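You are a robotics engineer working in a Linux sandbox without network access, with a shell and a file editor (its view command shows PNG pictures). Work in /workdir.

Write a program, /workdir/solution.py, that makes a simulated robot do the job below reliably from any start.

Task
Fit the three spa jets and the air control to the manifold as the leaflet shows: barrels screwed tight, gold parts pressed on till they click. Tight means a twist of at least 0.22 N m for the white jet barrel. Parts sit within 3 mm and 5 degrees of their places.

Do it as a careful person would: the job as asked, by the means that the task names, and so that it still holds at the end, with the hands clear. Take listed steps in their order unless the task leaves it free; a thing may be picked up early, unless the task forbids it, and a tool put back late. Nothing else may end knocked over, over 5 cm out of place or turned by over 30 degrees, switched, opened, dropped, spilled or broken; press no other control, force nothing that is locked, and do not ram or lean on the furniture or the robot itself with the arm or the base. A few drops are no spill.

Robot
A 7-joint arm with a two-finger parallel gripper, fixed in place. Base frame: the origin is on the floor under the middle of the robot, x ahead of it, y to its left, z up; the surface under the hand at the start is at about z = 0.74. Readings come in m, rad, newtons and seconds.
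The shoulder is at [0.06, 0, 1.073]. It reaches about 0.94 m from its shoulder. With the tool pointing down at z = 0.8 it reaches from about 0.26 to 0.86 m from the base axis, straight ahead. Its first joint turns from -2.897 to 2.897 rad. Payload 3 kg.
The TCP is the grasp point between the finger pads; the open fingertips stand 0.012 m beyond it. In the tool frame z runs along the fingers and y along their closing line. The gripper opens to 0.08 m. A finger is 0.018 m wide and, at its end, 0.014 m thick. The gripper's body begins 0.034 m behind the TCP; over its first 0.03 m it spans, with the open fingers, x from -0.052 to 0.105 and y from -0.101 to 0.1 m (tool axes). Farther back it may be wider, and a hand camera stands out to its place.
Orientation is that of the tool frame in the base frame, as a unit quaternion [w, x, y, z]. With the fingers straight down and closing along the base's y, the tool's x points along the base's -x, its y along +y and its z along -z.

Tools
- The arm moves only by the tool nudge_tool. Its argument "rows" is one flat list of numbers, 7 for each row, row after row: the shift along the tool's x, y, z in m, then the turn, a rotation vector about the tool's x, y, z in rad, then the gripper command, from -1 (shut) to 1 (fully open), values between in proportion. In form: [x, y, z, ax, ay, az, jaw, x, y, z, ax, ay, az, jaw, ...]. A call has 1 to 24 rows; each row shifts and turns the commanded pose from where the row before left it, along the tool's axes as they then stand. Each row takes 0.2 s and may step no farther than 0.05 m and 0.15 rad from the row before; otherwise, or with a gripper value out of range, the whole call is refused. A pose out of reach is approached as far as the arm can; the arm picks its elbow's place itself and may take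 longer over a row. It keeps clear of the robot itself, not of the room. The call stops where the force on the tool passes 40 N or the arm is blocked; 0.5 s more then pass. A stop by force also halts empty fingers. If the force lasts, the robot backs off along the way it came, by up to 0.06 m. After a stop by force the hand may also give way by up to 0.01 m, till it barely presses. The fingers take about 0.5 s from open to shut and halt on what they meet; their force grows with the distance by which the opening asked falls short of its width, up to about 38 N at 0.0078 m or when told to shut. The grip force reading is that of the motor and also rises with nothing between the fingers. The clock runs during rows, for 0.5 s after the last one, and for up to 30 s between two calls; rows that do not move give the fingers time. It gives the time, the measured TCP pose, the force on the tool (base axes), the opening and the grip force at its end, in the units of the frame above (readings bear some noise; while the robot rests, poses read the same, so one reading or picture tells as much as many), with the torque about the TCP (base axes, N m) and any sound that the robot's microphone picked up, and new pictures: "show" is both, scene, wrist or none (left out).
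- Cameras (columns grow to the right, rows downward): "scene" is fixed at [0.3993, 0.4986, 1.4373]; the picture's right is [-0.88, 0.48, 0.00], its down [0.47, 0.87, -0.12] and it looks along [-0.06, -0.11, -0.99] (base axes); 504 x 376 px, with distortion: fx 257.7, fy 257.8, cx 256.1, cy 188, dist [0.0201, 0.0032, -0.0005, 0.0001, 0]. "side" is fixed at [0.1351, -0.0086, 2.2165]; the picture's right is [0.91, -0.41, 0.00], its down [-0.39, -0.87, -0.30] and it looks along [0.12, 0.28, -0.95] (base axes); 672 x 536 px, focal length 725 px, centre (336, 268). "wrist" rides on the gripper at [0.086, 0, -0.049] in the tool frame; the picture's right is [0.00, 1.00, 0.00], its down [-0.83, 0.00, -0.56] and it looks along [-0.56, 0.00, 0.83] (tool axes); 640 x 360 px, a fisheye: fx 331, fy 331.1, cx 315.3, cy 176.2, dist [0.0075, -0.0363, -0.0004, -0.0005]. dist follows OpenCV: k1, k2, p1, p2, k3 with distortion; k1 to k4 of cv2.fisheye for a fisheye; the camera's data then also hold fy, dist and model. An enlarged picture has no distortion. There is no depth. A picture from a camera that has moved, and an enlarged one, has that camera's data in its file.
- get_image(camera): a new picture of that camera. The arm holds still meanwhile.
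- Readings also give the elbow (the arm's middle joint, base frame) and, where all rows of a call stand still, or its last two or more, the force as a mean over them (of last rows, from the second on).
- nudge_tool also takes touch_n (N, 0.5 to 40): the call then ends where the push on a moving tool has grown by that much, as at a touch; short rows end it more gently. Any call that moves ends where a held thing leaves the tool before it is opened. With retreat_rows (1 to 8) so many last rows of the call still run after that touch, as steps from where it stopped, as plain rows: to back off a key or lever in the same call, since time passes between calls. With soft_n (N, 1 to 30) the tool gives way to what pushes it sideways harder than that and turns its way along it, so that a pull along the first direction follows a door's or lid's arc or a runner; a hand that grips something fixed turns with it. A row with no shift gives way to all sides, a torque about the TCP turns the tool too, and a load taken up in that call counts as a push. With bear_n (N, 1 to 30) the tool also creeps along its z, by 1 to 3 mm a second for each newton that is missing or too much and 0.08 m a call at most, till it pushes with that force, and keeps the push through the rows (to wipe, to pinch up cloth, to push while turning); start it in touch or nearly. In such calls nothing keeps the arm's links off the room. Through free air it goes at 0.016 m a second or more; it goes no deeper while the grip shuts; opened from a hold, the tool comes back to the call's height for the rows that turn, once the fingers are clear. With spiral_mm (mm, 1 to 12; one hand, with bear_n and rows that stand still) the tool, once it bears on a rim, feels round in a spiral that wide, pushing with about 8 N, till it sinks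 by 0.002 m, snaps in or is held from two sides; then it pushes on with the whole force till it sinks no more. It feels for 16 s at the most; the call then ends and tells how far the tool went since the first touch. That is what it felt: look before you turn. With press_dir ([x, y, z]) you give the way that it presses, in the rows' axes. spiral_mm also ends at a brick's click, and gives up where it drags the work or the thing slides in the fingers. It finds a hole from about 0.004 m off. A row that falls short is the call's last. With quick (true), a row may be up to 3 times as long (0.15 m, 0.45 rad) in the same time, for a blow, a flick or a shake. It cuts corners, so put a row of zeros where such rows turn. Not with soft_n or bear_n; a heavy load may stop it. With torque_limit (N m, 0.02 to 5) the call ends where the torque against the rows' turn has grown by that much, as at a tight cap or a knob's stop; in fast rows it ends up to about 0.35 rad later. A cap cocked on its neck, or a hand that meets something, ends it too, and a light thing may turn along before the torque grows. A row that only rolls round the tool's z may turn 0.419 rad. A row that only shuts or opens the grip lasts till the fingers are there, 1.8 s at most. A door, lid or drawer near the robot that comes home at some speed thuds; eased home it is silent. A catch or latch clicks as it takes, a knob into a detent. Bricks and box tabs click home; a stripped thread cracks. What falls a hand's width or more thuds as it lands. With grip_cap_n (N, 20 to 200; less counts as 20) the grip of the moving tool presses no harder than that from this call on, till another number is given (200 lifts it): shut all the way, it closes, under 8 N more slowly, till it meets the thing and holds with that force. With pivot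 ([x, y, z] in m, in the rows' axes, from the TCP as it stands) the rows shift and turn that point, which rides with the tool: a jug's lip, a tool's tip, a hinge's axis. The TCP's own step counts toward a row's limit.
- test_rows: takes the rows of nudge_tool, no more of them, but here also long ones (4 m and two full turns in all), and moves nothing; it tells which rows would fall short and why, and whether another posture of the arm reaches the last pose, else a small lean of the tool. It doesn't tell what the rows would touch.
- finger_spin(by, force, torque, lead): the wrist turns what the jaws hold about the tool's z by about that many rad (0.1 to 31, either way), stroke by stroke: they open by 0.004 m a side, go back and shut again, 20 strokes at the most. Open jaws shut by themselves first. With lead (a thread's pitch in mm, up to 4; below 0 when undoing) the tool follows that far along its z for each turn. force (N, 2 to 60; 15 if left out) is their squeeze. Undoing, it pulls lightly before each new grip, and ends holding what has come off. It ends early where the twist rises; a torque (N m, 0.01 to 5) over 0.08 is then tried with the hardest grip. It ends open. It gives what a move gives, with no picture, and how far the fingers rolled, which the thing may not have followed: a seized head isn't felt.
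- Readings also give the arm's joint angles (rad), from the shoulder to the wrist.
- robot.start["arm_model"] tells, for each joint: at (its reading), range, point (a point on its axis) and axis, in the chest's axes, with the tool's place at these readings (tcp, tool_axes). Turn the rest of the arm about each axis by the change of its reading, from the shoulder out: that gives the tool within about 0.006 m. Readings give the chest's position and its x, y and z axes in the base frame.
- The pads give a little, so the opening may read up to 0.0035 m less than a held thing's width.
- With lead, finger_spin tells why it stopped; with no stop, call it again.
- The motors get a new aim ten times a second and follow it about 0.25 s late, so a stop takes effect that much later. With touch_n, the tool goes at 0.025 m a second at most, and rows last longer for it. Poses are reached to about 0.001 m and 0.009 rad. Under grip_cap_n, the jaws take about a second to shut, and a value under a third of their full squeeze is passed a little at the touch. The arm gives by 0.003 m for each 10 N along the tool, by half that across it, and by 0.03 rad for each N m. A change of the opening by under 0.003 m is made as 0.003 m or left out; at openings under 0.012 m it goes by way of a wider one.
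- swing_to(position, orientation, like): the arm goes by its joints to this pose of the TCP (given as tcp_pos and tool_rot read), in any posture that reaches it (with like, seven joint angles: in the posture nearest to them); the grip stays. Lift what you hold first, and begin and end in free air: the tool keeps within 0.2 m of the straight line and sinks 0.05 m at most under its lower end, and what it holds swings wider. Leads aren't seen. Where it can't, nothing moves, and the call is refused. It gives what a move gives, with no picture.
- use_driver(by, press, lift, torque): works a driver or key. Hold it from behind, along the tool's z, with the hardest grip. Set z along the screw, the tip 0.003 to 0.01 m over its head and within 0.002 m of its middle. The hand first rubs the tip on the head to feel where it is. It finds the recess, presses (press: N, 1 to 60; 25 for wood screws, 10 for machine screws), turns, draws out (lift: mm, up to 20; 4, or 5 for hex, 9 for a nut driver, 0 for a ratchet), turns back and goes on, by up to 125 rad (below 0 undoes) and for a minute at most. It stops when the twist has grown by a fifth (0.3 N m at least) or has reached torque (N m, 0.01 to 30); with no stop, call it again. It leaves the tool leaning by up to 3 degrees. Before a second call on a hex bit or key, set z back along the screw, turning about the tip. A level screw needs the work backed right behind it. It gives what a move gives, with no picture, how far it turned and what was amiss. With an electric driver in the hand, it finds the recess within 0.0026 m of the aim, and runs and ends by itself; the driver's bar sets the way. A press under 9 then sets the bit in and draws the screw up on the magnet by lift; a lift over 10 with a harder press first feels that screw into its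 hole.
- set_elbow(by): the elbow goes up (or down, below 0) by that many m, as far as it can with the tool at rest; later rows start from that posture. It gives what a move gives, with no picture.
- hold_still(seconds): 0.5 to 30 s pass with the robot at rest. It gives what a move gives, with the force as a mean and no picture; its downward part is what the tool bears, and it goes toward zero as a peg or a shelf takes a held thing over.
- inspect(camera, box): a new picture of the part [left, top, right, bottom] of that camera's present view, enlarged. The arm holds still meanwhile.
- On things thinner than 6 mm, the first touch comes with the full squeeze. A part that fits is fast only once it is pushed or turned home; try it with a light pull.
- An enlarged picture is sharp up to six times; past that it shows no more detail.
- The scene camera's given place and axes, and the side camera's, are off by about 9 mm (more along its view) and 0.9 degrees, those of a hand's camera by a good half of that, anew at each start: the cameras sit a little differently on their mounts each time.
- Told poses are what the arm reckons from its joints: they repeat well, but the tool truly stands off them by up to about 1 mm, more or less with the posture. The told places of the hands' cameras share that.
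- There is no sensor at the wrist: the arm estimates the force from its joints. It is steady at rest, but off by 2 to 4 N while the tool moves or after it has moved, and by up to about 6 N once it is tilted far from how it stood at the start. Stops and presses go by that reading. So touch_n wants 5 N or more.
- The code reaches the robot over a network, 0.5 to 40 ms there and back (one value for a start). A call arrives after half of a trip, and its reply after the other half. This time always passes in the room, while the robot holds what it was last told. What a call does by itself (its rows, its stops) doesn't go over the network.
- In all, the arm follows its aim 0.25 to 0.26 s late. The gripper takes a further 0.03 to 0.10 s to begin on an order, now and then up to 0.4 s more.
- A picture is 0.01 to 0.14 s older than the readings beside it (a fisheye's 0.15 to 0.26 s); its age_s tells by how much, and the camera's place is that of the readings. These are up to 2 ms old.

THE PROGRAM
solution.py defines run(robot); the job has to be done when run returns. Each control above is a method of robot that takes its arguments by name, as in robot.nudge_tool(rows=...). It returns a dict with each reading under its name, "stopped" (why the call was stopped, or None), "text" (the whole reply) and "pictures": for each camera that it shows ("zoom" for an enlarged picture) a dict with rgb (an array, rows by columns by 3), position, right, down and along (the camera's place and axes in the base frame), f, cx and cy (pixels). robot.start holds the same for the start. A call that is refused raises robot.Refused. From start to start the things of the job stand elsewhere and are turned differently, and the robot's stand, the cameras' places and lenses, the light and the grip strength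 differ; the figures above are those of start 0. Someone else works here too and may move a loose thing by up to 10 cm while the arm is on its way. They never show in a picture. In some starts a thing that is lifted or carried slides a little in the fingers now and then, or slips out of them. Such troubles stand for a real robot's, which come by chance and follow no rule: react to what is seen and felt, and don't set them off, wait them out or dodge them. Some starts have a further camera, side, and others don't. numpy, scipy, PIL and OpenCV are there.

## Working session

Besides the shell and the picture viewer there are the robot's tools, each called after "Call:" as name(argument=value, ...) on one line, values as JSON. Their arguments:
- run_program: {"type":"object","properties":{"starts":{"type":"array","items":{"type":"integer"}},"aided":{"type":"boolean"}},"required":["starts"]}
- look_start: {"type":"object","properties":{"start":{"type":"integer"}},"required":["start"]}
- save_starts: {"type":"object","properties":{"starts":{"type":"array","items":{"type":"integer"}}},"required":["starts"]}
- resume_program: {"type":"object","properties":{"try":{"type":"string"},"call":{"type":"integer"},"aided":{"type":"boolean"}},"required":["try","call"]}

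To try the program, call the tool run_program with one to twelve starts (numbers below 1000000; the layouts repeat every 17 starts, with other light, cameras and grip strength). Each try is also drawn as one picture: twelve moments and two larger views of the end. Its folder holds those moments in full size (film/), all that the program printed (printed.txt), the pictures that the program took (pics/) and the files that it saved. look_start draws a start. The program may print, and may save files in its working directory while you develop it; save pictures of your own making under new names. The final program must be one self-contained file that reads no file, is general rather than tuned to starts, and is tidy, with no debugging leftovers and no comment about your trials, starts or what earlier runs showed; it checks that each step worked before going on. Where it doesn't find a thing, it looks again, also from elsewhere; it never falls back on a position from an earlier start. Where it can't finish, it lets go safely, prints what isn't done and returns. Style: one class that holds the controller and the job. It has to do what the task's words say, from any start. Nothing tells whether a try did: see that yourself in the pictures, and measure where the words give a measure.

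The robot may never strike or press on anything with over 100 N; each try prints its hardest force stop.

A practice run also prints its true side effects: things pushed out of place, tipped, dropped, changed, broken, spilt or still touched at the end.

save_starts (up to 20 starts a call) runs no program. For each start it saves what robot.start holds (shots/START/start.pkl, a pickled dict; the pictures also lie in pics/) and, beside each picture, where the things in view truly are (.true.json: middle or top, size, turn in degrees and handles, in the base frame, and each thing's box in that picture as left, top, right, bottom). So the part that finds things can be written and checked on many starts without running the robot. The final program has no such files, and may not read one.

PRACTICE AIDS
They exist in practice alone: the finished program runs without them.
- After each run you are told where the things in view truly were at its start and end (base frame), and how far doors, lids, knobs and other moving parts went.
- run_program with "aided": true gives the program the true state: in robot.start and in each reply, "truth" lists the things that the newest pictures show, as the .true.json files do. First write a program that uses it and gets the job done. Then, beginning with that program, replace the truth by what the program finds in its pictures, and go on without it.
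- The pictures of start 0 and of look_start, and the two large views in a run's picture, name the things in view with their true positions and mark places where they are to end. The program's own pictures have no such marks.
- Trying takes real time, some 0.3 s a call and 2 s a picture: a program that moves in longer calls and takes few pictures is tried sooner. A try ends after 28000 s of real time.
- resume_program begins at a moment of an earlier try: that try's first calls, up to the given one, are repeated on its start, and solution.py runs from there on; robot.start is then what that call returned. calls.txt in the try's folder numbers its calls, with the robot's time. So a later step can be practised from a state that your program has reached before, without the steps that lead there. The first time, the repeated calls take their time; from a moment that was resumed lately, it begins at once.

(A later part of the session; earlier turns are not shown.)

```bash
cd /workdir; sed -n 1330,1610p dev/sol.py; cat dev/tail.py; cat dev/drop.py; cat dev/t11.py; cat dev/mk.sh; head -30 dev/p1.py
```

```text
    def peel(self, thing, pose):
        """Lifts a gasket with one side first, as it squashes in the grip and would pinch its peg."""
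        middle, heading = self.strip
        inward = self.level(heading) * np.sign((middle - thing.foot) @ self.level(heading))
        up, tip = UP @ self.rot, 0.145 * np.cross(UP, inward) @ self.rot
        for steps in ([(4, 1), (6, 0), (6, 0), (0, -1)], [(0, 1), (2, 1), (4, 0), (0, -1), (0, -1)]):
            self.send([[*up * lift * MM, *tip * turn, -1] for lift, turn in steps] + self.still(3))
            self.aim = self.pose[:3], self.rot
            if self.width < GASKET_SQUASHED + 0.003:
                self.held.foot -= 0.005 * up
                return
        self.move(self.raised(pose, 0.003), touch_n=8, speed=0.012)
        self.release()
        thing.sure = False
        self.things.append(thing)
        raise Setback("the gasket clung to its peg")

    def check_hold(self):
        """Looks at the part in the fingers and notes how it sits there now; tells whether it showed clearly."""
        held, shape = self.held, self.held.shape
        picture = self.shoot(self.pose[:3] + self.rot @ self.middle(held), 0.05)
        for turns, shifts in ((np.arange(-2, 3) * 0.12, [0]), (np.arange(-10, 11) * 0.15, (-0.006, 0, 0.006))):
            guesses = []
            for turn, shift in product(turns, shifts):
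                rot = self.rot @ Rotation.from_rotvec([0, turn, 0]).as_matrix()
                guesses.append((shape, self.pose[:3] + rot @ held.foot + shift * self.rot[:, 0], rot @ held.axis,
                                self.rot[:, 0]))
            seen = self.match([picture], guesses, 0.015, IN_HAND, self.rot, keep=2 * len(shifts))
            if seen.support > SEATED:
                held.foot, held.axis = (seen.foot - self.pose[:3]) @ self.rot, seen.axis @ self.rot
                return True
        self.upset.add(shape.kind)
        return False

    def release(self):
        """Opens the fingers just enough and backs out along them; a finger inside a gasket must come out bare."""
        held, self.held = self.held, None
        self.set_opening(held.width + 0.009)
        self.move(self.pose - np.r_[self.rot[:, 2] * np.clip(held.shape.height, 0.008, 0.03), 0, 0], speed=0.06)
        if held.by_wall:
            self.set_opening(WALL_GRIP)
            if self.gripping():
                self.held = held
                raise Setback("the gasket clung to a finger")

    def standing_pose(self, spot, yaw, pitch):
        """The pose that rests the held part on the table with its middle over a spot."""
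        rot, held = self.orient(yaw, pitch), self.held
        height = self.table + self.underside(held.shape, rot @ held.axis) - (rot @ held.foot)[2]
        return self.over(self.table, np.r_[spot[:2] - (rot @ self.middle(held))[:2], height, yaw, pitch])

    def free_place(self):
        """A free, handy spot of the table, with the yaw and pitch that stand the held part most upright."""
        held, blocks = self.held, self.obstacles()
        spots = self.ground(self.manifold_point(0), 0.6, 0.03, self.table).reshape(-1, 3)
        room = self.gaps(spots, blocks).min(1) - held.shape.radius
        steepest = np.clip(self.upright_pitch(held.axis), SETTING_PITCH[0] - 0.15, SETTING_PITCH[1] + 0.15)

        def body_clear(pitch):
            pose = self.standing_pose(spots[0], 0, pitch)
            return pose[2] + (self.body @ self.orient(0, pitch)[2]).min() > self.table + 0.006

        pitch = next(filter(body_clear, np.linspace(steepest, 0, 40)), 0.0)
        options = []
        for spot, free in zip(spots, room):
            if free > 0.035 and self.inside_table(spot) > 0.07 and 0.36 < np.hypot(*(spot - SHOULDER)[:2]) < 0.74:
                for turn in np.arange(-12, 13) * np.pi / 6:
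                    cost = 4 * np.linalg.norm((spot - self.pose[:3])[:2]) + 0.25 * abs(turn) + 20 * max(0.06 - free, 0)
                    options.append((cost, (spot, self.pose[3] + turn, pitch)))

        def penalty(place):
            pose = self.standing_pose(*place)
            clear = self.handy(pose) and self.clearance(pose, held.width + 0.012, blocks) > 0.015
            return 0 if clear else np.inf

        place = self.cheapest(options, penalty)
        if place is None:
            raise Setback(f"there is no free spot for the {held.shape.kind}")
        return place

    def set_down(self):
        """Stands the held part on the table, to be taken anew."""
        held, known = self.held, False
        for _ in range(2):
            place, before = self.free_place(), held.axis
            self.travel(self.raised(self.standing_pose(*place), 0.025))
            known = held.squashed or self.check_hold()
            if before @ held.axis > 0.99:
                break
        pose = self.standing_pose(*place)
        if known:
            self.move(self.raised(pose, 0.005), speed=0.06)
        self.move(pose if held.squashed else self.raised(pose, -MM), speed=0.012, touch_n=8)
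        thing = Record(shape=held.shape, foot=self.pose[:3] + self.rot @ held.foot, axis=self.rot @ held.axis, sure=False)
        self.release()
        self.things.append(thing)
        self.focus = self.middle(thing)

    # ---------------------------------------------------------------- fitting

    def stack(self, port):
        """The port and what is fitted to it, as (shape, the foot's height over the plate)."""
        shapes = [self.shapes[kind] for kind, place in self.fitted if place == port]
        return [(self.shapes["port"], 0.0)] + [(shape, shape.seat) for shape in shapes]

    def stack_top(self, port):
        return max(seat + shape.height for shape, seat in self.stack(port))

    def holding_pose(self, port, height, yaw):
        """The pose that holds the part upright over the port, its foot so high over the plate."""
        pitch = self.upright_pitch(self.held.axis)
        pose = np.r_[self.ports[port] + height * UP - self.orient(yaw, pitch) @ self.held.foot, yaw, pitch]
        under_fingers = [seat + shape.height for shape, seat in self.stack(port) if 2 * shape.radius > self.width - 0.002]
        return self.over(self.ports[port, 2] + max(under_fingers, default=0), pose)

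    def fitting_yaw(self, port):
        """The yaw at which the part, as it is held, can be put on the port, if there is one."""
        held, blocks = self.held, self.obstacles()
        blocks = blocks[self.gaps(self.ports[[port]], blocks)[0] > 0]
        lowest = self.stack_top(port) + 0.003 if held.shape.kind == "gasket" else held.shape.seat + 0.0015
        for turn in (0, -np.pi, -np.pi / 2, -np.pi / 4, -3 * np.pi / 4):
            pose = self.holding_pose(port, held.shape.seat, self.heading + turn)
            foot = pose[:3] + self.orient(*pose[3:]) @ held.foot - self.ports[port]
            if (not held.squashed and abs(pose[4]) < FITTING_LEAN and foot[2] < lowest and self.reachable(pose)
                    and self.clearance(pose, held.width + 0.009, blocks) > 0.004):
                return pose[3]
        return None

    def carry(self, port):
        """Brings the held part to just over the port, upright and on its axis."""
        kind, yaw = self.held.shape.kind, self.fitting_yaw(port)
        for _ in range(3):
            if yaw is None:
                break
            planned = self.holding_pose(port, self.stack_top(port) + 0.012, yaw)
            self.travel(planned)
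            yaw = self.fitting_yaw(port) if self.check_hold() else None
            if yaw == planned[3]:
                hover = self.holding_pose(port, self.stack_top(port) + 0.008, yaw)
                if abs(hover[4] - planned[4]) < 0.06 and self.move(hover, speed=0.05):
                    return yaw
        self.set_down()
        raise Setback(f"the {kind} had shifted in the fingers")

    def insert(self, port, yaw):
        """Lowers the held part as far as it goes without pressing or screwing."""
        shape = self.held.shape
        goal = self.holding_pose(port, shape.seat + self.play(shape.kind), yaw)
        if shape.kind == "gasket":
            self.move(self.raised(goal, 0.002), speed=0.012, touch_n=6)
            self.move(self.raised(goal, -MM), speed=0.005, touch_n=6)
            return
        for force, feel_round in ((10, False), (17, False), (12, True)):
            if feel_round:
                self.send(self.still(4), bear_n=12, spiral_mm=4, press_dir=(-UP @ self.rot).tolist())
                self.aim = self.pose[:3], self.rot
                goal[:2] = self.pose[:2]
            self.move(self.raised(goal, -0.0015), speed=0.016, touch_n=force)
            if self.pose[2] - goal[2] < (0.004 if shape.colour == "gold" else 0.003):
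                return
        raise Setback(f"the {shape.kind} didn't go in")

    def press_home(self):
        """Presses a gold part on till it clicks; where no click is heard, a light pull has to find it fast."""
        for force in (22, 30, 36):
            if not self.clicked():
                self.move(self.raised(self.pose, -0.0003 * force - 0.004), speed=0.015, touch_n=force)
        if not self.clicked():
            self.move(self.raised(self.pose, 0.002), speed=0.012)
            pulled = self.raised(self.pose, 0.008)
            self.move(pulled, speed=0.012, touch_n=8)
            if pulled[2] - self.pose[2] < 0.003:
                raise Setback(f"the {self.held.shape.kind} didn't click")

    def clicked(self):
        return "snap" in self.heard or "click" in self.heard

    def screw_tight(self, port, height):
        """Screws down the barrel whose foot is so high over the plate, till the twist is tight."""
        shape = self.shapes["barrel"]
        self.opening = shape.width + 0.009
        pose = np.r_[self.ports[port] + UP * (height + shape.grip), self.heading, 0]
        self.travel(self.raised(pose, 0.035))
        self.move(pose, touch_n=12)
        tight = abs(self.pose[2] - pose[2]) < 0.002 and any(self.spin() for _ in range(3))
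        self.move(self.raised(self.pose, 0.04), speed=0.06)
        return tight

    def spin(self):
        """Turns the barrel on by about two turns; tells whether the twist got tight."""
        reply = self.take_reading(self.robot.finger_spin(by=12, force=15, torque=TIGHT, lead=THREAD_PITCH))
        self.aim, self.opening = (self.pose[:3], self.rot), self.width
        return "torque asked" in (reply["stopped"] or "")

    def see_on_port(self, kind, port, turn=0.0, height=0.04):
        """Looks at the port from beside and above; gives the part as it shows there."""
        shape = self.make_shape(kind)
        home = self.ports[port] + shape.seat * UP
        layers = self.stack(port) + [(shape, shape.seat)]
        shape.solid = self.raster([(layer.kind, seat - shape.seat) for layer, seat in layers])
        top = max(self.stack_top(port), shape.seat + shape.height)
        pose = np.r_[self.ports[port] + UP * (top + height), self.heading + turn, 0]
        self.travel(self.raised(pose, max(self.safe_height(pose, self.obstacles(), 0.01) - pose[2], 0)))
        picture = self.shoot(home + UP * shape.height / 2, 0.045)
        guesses = [(shape, home + lift * UP, UP, self.level(pose[3])) for lift in {0, self.play(kind)}]
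        return self.match([picture], guesses, 0.014, ON_PORT, keep=2)

    @staticmethod
    def play(kind):
        """How high over its home a part rests when it is only put on."""
        return THREAD_TRAVEL if kind == "barrel" else 0

    def is_home(self, thing, port, play=0.0):
        """Whether a part is upright on the port, at its own height or by the play above it."""
        off = thing.foot - self.ports[port] - thing.shape.seat * UP
        return thing.axis[2] > np.cos(0.07) and np.hypot(*off[:2]) < 0.002 and -0.002 < off[2] < 0.0025 + play

    def fit(self, kind, port):
        """One attempt at a step, from whatever state the last one left."""
        shape = self.shapes[kind]
        if self.astray is None or not self.find_astray(kind, port):
            if self.held is None:
                self.pick(kind, port)
            yaw = self.carry(port)
            self.heard = ""
            self.insert(port, yaw)
            if shape.colour == "gold":
                self.press_home()
            self.release()
        if shape.colour != "gold":
            self.astray = self.ports[port] + self.stack_top(port) * UP
            seen = self.see_on_port(kind, port)
            if kind == "barrel" and seen.support > SEATED and self.is_home(seen, port, THREAD_TRAVEL):
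                if not self.screw_tight(port, seen.foot[2] - self.ports[port, 2] - MM):
                    raise Setback("the barrel didn't get tight")
                seen = self.see_on_port(kind, port)
            if seen.support < SEATED or not self.is_home(seen, port):
                raise Setback(f"the {kind} doesn't sit right")
            self.astray = None

    def do_step(self, kind, port):
        self.focus, self.snags = self.ports[port], []
        for attempt in range(ATTEMPTS):
            try:
                if self.held is not None and attempt % 3 == 2:
                    self.set_down()
                self.fit(kind, port)
                self.fitted.append((kind, port))
                return
            except (Setback, self.robot.Refused) as setback:
                print(f"The {kind} for port {port + 1}: {setback}.")
        raise Unfinished(f"the {kind} couldn't be fitted")

    def withdraw(self):
        """Sets down what is still held and lifts the hand clear."""
        for _ in range(2):
            try:
                if self.held is not None:
                    self.set_down()
                self.travel(self.within_reach(np.r_[self.pose[:2], max(self.pose[2], self.table + 0.3), self.pose[3], 0]))
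                return
            except (Setback, self.robot.Refused) as setback:
                print(f"Clearing the hand: {setback}.")
        self.held = None
        self.set_opening(0.08)

    def run(self):
        try:
            self.survey()
            for kind, port in STEPS:
                self.do_step(kind, port)
            print("All parts are fitted.")
        except Unfinished as reason:
            left = ", ".join(f"the {kind} on port {port + 1}" for kind, port in self.missing())
            print(f"Stopping, as {reason}. Not done: {left}.")
        self.withdraw()


def run(robot):
    SpaJetFitter(robot).run()


# ======================================================================== dev only
import pickle, time, traceback
np.set_printoptions(precision=1, suppress=True, linewidth=200)
NAMES = {'gasket': 'gasket', 'nozzle': 'nozzle', 'barrel': 'barrel', 'spout': 'spout', 'ring': 'ring', 'spool': 'spool', 'knob': 'cap'}


class Spy:
    def __init__(self, robot):
        self.r, self.start, self.Refused, self.n, self.t, self.truth = robot, robot.start, robot.Refused, 0, 0, robot.start.get('truth')

    def __getattr__(self, name):
        def call(**k):
            self.n += 1
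            r = getattr(self.r, name)(**k)
            self.last = r
            if name != 'inspect' and 'joint angles' in r: print(self.n, name, np.round(r['tcp_pos'], 3).tolist(), np.round(r['joint angles'], 2).tolist(), np.round(r['elbow'], 3).tolist(), file=JOINTS)
            self.t = r.get('time', self.t)
            self.truth = r.get('truth') or self.truth
            extra = [l for l in r['text'].splitlines() if not l.startswith(('time', 'tcp_pos', 'tool_rot', 'force', 'ft_torque', 'grip_width', 'gripper_force', 'joint', 'stops so far', 'elbow', 'chest', 'mean force'))]
            if extra and name != 'inspect': log(f'   #{self.n} {name}', {a: b for a, b in k.items() if a not in ('rows', 'press_dir')}, [e.replace('the force on the tool changed by as much as was asked', 'TOUCH').split('; the commanded')[0][:170] for e in extra], 'F', r.get('force'), 'z', round(r['tcp_pos'][2] * 1e3, 1))
            return r
        return call


LOG = open('log.txt', 'w', buffering=1); JOINTS = open('joints.txt', 'w', buffering=1)
def log(*a): print(*a, file=LOG)


class Dev(SpaJetFitter):
    def say(self, *a): log(f'#{self.robot.n} t={self.robot.t:.0f}', *a)

    def true(self, kind, point):
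        c = [t for t in self.robot.truth or [] if any(a in t['name'] and v == kind for a, v in NAMES.items())]
        if not c: return ''
        t = min(c, key=lambda t: np.linalg.norm(np.array(t['centre']) - point))
        return f"true-off {(np.array(t['centre']) - point) * 1e3} tilt {t.get('tilt')}"

    def draw(self, picture, seen, tag):
        im = picture.rgb.astype('u1')[..., ::-1].copy()
        for u, v in self.edges(picture, seen.shape, seen.foot, seen.axis)[1][::2]: cv2.circle(im, (int(round(u)), int(round(v))), 1, (255, 0, 255), -1)
        cv2.imwrite(f'd{self.robot.n:03d}_{tag}_{seen.shape.kind}.jpg', im)

    def match(self, pictures, guesses, search, slack, *a, **k):
        seen = super().match(pictures, guesses, search, slack, *a, **k)
        tag = {UPRIGHT: 'up', STANDING: 'up', LOOSE: 'loose', IN_HAND: 'hand', ON_PORT: 'port'}[slack]
        if tag == 'up' and search > 0.01: return seen
        c = self.middle(seen); g = guesses[len(guesses) // 2 if tag == 'hand' else 0]; d = c - (g[1] + g[2] * g[0].height / 2); ax = seen.axis
        if tag == 'hand': d, ax = d @ self.rot, (ax - g[2]) @ self.rot
        self.say(tag, seen.shape.kind, f's={seen.support:.2f}', 'd', d * 1e3, 'ax', np.degrees(ax[:2]) if tag != 'loose' else np.degrees([np.arccos(ax[2]), np.arctan2(ax[1], ax[0])]), self.true(seen.shape.kind, c))
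        for n, p in enumerate(pictures): self.draw(p, seen, tag + str(n or ''))
        return seen

    def survey(self):
        super().survey()
        self.say('survey', 'ports', (self.ports[[0, 3]] * 1e3).round(1).tolist(), 'n', len(self.things), [(t.shape.kind, round(float(t.support), 2)) for t in self.things if not t.sure], 'leaflet', self.leaflet is not None)

    def take(self, thing, grasp):
        self.say('take', thing.shape.kind, thing.foot * 1e3, f's={thing.support:.2f} yaw {grasp.pose[3]:.2f} pitch {grasp.pose[4]:.2f} room {1e3 * self.clearance(grasp.pose, grasp.opening, self.obstacles(thing)):.0f}')
        super().take(thing, grasp)
        self.say('held', self.held.foot * 1e3, f'w={self.width * 1e3:.1f}')

    def insert(self, port, yaw):
        kind = self.held.shape.kind
        try:
            super().insert(port, yaw)
        finally:
            if self.held is not None: self.say('inserted', self.true(kind, self.ports[port] + UP * (self.shapes[kind].seat + self.shapes[kind].height / 2)), (self.pose[:3] + self.rot @ self.held.foot - self.ports[port] - self.shapes[kind].seat * UP) * 1e3, 'F', self.robot.last['force'])

    def press_home(self):
        z = self.pose[2]
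        super().press_home()
        self.say(f'pressed {(self.pose[2] - z) * 1e3:.1f}')

    def set_down(self):
        super().set_down()
        t = self.things[-1]
        self.say('set down', self.middle(t) * 1e3, f'tilt {np.degrees(np.arccos(t.axis[2])):.0f} pitch {self.pose[4]:.2f}')

    def note_things(self, picture):
        before = [(t.shape.kind, self.middle(t), t.sure) for t in self.things]
        super().note_things(picture)
        after = [(t.shape.kind, self.middle(t), t.sure) for t in self.things]
        diff = lambda A, B: [(k + '?' * (not s), (p * 1e3).round().astype(int).tolist()) for k, p, s in A if not any(k == l and s == u and np.linalg.norm(p - q) < 0.01 for l, q, u in B)]
        if before and self.focus is not None and (diff(before, after) or diff(after, before)): self.say('things -', diff(before, after), '+', diff(after, before))

    def unwind(self):
        self.say('UNWIND')
        super().unwind()

    def overview(self, point, yaw):
        if self.focus is not None: self.say('overview', point * 1e3)
        return super().overview(point, yaw)

    def fit(self, kind, port):
        state = {k: v for k, v in vars(self).items() if k not in ('robot', 'survey')}
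        pickle.dump(state, open(f'state{self.robot.n:03d}.pkl', 'wb'))
        self.say('=====', kind, port)
        try:
            super().fit(kind, port)
        except Setback as e:
            self.say('SETBACK', e); raise


def run(robot):
    job = Dev(Spy(robot))
    try:
        job.run()
    except Exception:
        log(traceback.format_exc()); raise
    job.say('END')


def resumed(robot, path):
    job = Dev.__new__(Dev)
    vars(job).update(pickle.load(open('/workdir/runs/' + path, 'rb')))
    job.robot = Spy(robot); job.robot.n = int(path[-7:-4])
    job.shapes = {kind: job.make_shape(kind) for kind in SECTIONS}
    job.finger, job.body = job.box_points(FINGER), job.box_points(BODY)
    for t in job.things: t.shape = job.shapes[t.shape.kind]
    if job.held is not None: job.held.shape = job.shapes[job.held.shape.kind]
    job.survey = lambda: None
    for k, v in dict(wound_up=False, astray=None, focus=job.ports[1], snags=[], upset=set()).items(): vars(job).setdefault(k, v)
    return job


class Dropper(Dev):
    """Drops every part once on its way to the port."""
    armed = False
    skipped = ()
    chance = 1.0

    def carry(self, port):
        key = (self.held.shape.kind, port)
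        if key not in self.dropped:
            self.dropped.add(key)
            self.armed = self.rng.random() < self.chance
        return super().carry(port)

    def travel(self, goal):
        if self.armed and self.held is not None:
            self.armed = False
            rows = self.rows(self.route(goal, 0.02), 0.15)
            k = int(self.rng.integers(1, len(rows) + 1))
            held, self.held = self.held, None
            tail = [r[:6] + [(held.width + 0.012) / 0.04 - 1] for r in (rows + self.still(2))[k:k + 2]]
            self.send(rows[:k] + tail)
            self.aim = self.pose[:3], self.rot
            self.robot.hold_still(seconds=1.0)
            self.held = held
            way = (self.pose[:3] - self.manifold_point(0)) 
            self.say('DROP', held.shape.kind, f'{k}/{len(rows)} along {way @ self.level(self.heading) * 1e3:.0f} ahead {way @ self.level(self.heading + np.pi / 2) * 1e3:.0f} foot over table {(self.pose[:3] + self.rot @ held.foot)[2] * 1e3 - self.table * 1e3:.0f}')
            self.send(self.still())
        return super().travel(goal)

    def missing(self):
        return [s for s in super().missing()]

    def all_seen(self, kind):
        return len(self.candidates(kind)) >= sum(w == kind for w, _ in self.missing()) - self.lost.get(kind, 0)

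    def run(self):
        self.dropped, self.lost, bad = set(), {}, set()
        self.rng = np.random.default_rng(int(abs(self.robot.start['pictures']['scene']['position'][0]) * 1e4))
        self.survey()
        for kind, port in STEPS:
            if port in bad or (kind, port) in self.fitted: continue
            try:
                self.do_step(kind, port)
                self.say('OK', kind, port)
            except Unfinished as e:
                self.say('FAILED', kind, port, e); bad.add(port); self.lost[kind] = self.lost.get(kind, 0) + 1; self.astray = None
                if self.held is not None:
                    try: self.set_down()
                    except Setback: pass
        self.withdraw()


ATTEMPTS = 8


def run(robot):
    job = Dropper(Spy(robot))
    try:
        job.run()
    except Exception:
        log(traceback.format_exc()); raise
    job.say('END')
import sys; sys.path.insert(0,'/workdir/dev')
from sol import *
import pickle,glob,time
np.set_printoptions(precision=2,suppress=True,linewidth=200)
def load(path):
    j=SpaJetFitter.__new__(SpaJetFitter); vars(j).update(pickle.load(open(path,'rb')))
    j.shapes={k:j.make_shape(k) for k in SECTIONS}
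    for t in j.things: t.shape=j.shapes[t.shape.kind]
    return j
if __name__=='__main__':
  for p in sorted(glob.glob('/workdir/runs/02[57]_*/state021.pkl')):
    j=load(p); out=[]
    for t in j.things:
        t0=time.time(); g=j.plan_grasp(t,j.heading); dt=time.time()-t0
        if g is None or abs(g.pose[4])>0.2 or not j.handy(g.pose): out.append((t.shape.kind, t.sure, None if g is None else (round(float(g.pose[3]-j.azimuth(g.pose)),2),round(float(g.pose[4]),2),j.handy(g.pose)), round(dt,1)))
    print(p.split('/')[-2],out)
#!/bin/bash
cd /workdir; cat dev/sol.py dev/tail.py $1 > solution.py; python3 -m py_compile solution.py; python3 -m pyflakes solution.py 2>/dev/null
s = open('sol.py').read()
def rep(a, b, n=1):
    global s
    assert s.count(a) == n, (s.count(a), a)
    s = s.replace(a, b)
def between(a, b, new):
    global s
    i = s.index(a); j = s.index(b, i)
    s = s[:i] + new + s[j:]

rep('''# A gasket's width when squashed from outside.
GASKET_SQUASHED = 0.022
''', '''# A gasket's width when squashed from outside, and the opening that squashes it.
GASKET_SQUASHED, SQUASH_GRIP = 0.022, 0.0125
''')
rep('''        self.snags = []  # the places of parts that gave trouble in this step
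''', '''        self.looks = None  # the looks still to be taken in the search for a part
        self.phantoms = []  # the places where a close look showed no part
        self.snags = []  # the places of parts that gave trouble in this step
        self.bumps = []  # the poses that the arm couldn't get to in this step
''')
rep("solid = np.zeros((700, 400), np.uint8)", "solid = np.zeros((850, 400), np.uint8)")
rep('''    def make_shape(self, kind):''', '''    @staticmethod
    def within(solid, points):
        """Which points, given from the foot of an upright section, lie inside its map."""
        row, column = points[..., 2] * 1e4 + 50.5, np.hypot(points[..., 0], points[..., 1]) * 1e4 + 0.5
        return solid[np.clip(row.astype(int), 0, len(solid) - 1), np.minimum(column.astype(int), 399)] > 0

    def make_shape(self, kind):''')
rep('''    def rest_tilts(self, shape):''', '''    def skin(self, shape, foot, axis):
```

```bash
cd /workdir; sed -n 768,828p dev/sol.py; ls runs | tail -30; cat dev/sum.py; cat dev/lg.sh
```

```text
            if rating[place] > best[0]:
                best = rating[place], grid[place].copy(), heading
        return best

    def spot_manifold(self, picture):
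        """Looks for the white plate with four darker ports in a row; tells how well it matched."""
        grid = self.ground((0.2, 0.0), 0.8, 4 * MM, self.table + PLATE_HEIGHT + 0.006)
        pale = self.sample(picture.rgb.min(2), self.project(picture, grid)) * self.in_view(picture, grid) + 5
        layers = [np.log(cv2.GaussianBlur(pale, (0, 0), 1)),
                  cv2.erode(np.log(cv2.GaussianBlur(pale, (0, 0), 2)), np.ones((3, 3)))]
        row = (np.arange(4) - 1.5) * PORT_PITCH

        def rate(read):
            plate = read(0, (-0.15, -PORT_PITCH, 0, PORT_PITCH, 0.15), (-0.025, 0.025))
            white = plate.mean(0)
            ports = np.minimum(white - read(1, row, [0]).max(0), 0.6)
            beside = white - np.maximum(read(0, row, [-0.065]).mean(0), read(0, row, [0.065]).mean(0))
            return ports + np.minimum(ports, beside) - 2 * (white - plate.min(0))

        rating, middle, heading = self.best_place(grid, layers, np.radians(np.arange(0, 180, 2)), rate)
        if rating > 0.15:
            middle[2] = self.table + PLATE_HEIGHT
            self.heading = self.azimuth(middle) + (heading - self.azimuth(middle)) % np.pi
            self.ports = middle + np.outer(row, self.level(self.heading))
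        return rating

    def calibrate(self, pictures):
        """Solves for the camera's true mount and the ports' places from views of the ports."""
        shape, given, links = self.shapes["port"], self.mount.copy(), []
        sightings = [(n, port) for n, port in product(range(len(pictures)), range(4))
                     if self.in_view(pictures[n], self.ports[port] + 0.02 * UP, 40)]

        def state(x):
            drifts = x[15:].reshape(-1, 2) * [[picture.f / 0.2] for picture in pictures]
            return x[:6], np.c_[x[6:14].reshape(4, 2), np.full(4, x[14])], drifts

        def misses(x):
            mount, ports, drifts = state(x)
            return [((self.project(pictures[n], ports[port] + points, mount) + drifts[n] - goals) * normals).sum(1)
                    for (n, port), (points, goals, normals) in zip(sightings, links)]

        x = np.r_[given, self.ports[:, :2].ravel(), self.ports[0, 2], np.zeros(2 * len(pictures))]
        for reach in (None, 5, 3, 2):
            drifts, links, trust = state(x)[2], [], []
            for n, port in sightings:
                picture, foot = pictures[n], self.ports[port]
                points, pixels, normals = self.edges(picture, shape, foot, UP)
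                if reach is None:
                    shift = self.best_shift(picture, pixels, normals, 0.028 * self.scale(picture, foot))[0]
                    weight = np.full(len(pixels), 0.2)
                else:
                    way, weight = self.snap(picture, pixels + drifts[n], normals, reach)
                    shift = drifts[n] + normals * way[:, None]
                links.append((points, pixels + shift, normals))
                trust.append(weight)
            weights, sharp = 0.3 * np.concatenate(trust), 4.0 if reach is None else 0.7
            x = least_squares(lambda x: np.r_[(x[:6] - given) / 0.01, x[15:] / (0.3 * MM),
                                              weights * np.arcsinh(np.concatenate(misses(x)) / sharp)],
                              x, x_scale=MM, max_nfev=10).x
            self.mount, self.ports, _ = state(x)
        self.table = self.ports[0, 2] - PLATE_HEIGHT
029_start8
030_start7
031_start10
031_start11
031_start14
031_start7
032_start11
032_start14
032_start7
033_start0
033_start1
033_start10
033_start11
033_start13
033_start14
033_start15
033_start16
033_start7
033_start8
033_start9
034_start0
035_start14
036_start0
036_start1
036_start10
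036_start11
036_start12
036_start2
036_start3
036_start5
import sys,glob,re,numpy as np
for d in sorted(glob.glob(f'/workdir/runs/{sys.argv[1]}_*'),key=lambda d:int(d.split('start')[-1])):
    L=open(d+'/log.txt').read().splitlines(); print('==',d.split('/')[-1], L[-1][:40])
    for l in L:
        if re.search('SETBACK|UNWIND|left the tool|out of reach|passed its limit|blocked|spiral|FAILED|Error|thud|crack',l) and 'finger_spin' not in l:
            l=re.sub(r' \(the readings.*?\)|the force on the tool |approached as far as the arm can: |nudge_tool ','',l); print('  ',l.strip()[:150])
    try:
        J=np.array([eval(l[l.index('] [')+2:l.rindex('] [')+1]) for l in open(d+'/joints.txt')]); print('   j3',J[:,2].min(),J[:,2].max(),'j4',J[:,3].max(),'j5',J[:,4].min(),J[:,4].max(),'j6',J[:,5].min(),'j7',J[:,6].min(),J[:,6].max())
    except Exception as e: pass
#!/bin/bash
# lg.sh run from to : log lines between call numbers
awk -v a=$2 -v b=$3 '{n=$1; sub("#","",n); if (n+0>=a && n+0<=b) print}' /workdir/runs/$1/log.txt | cut -c1-${4:-230}
```

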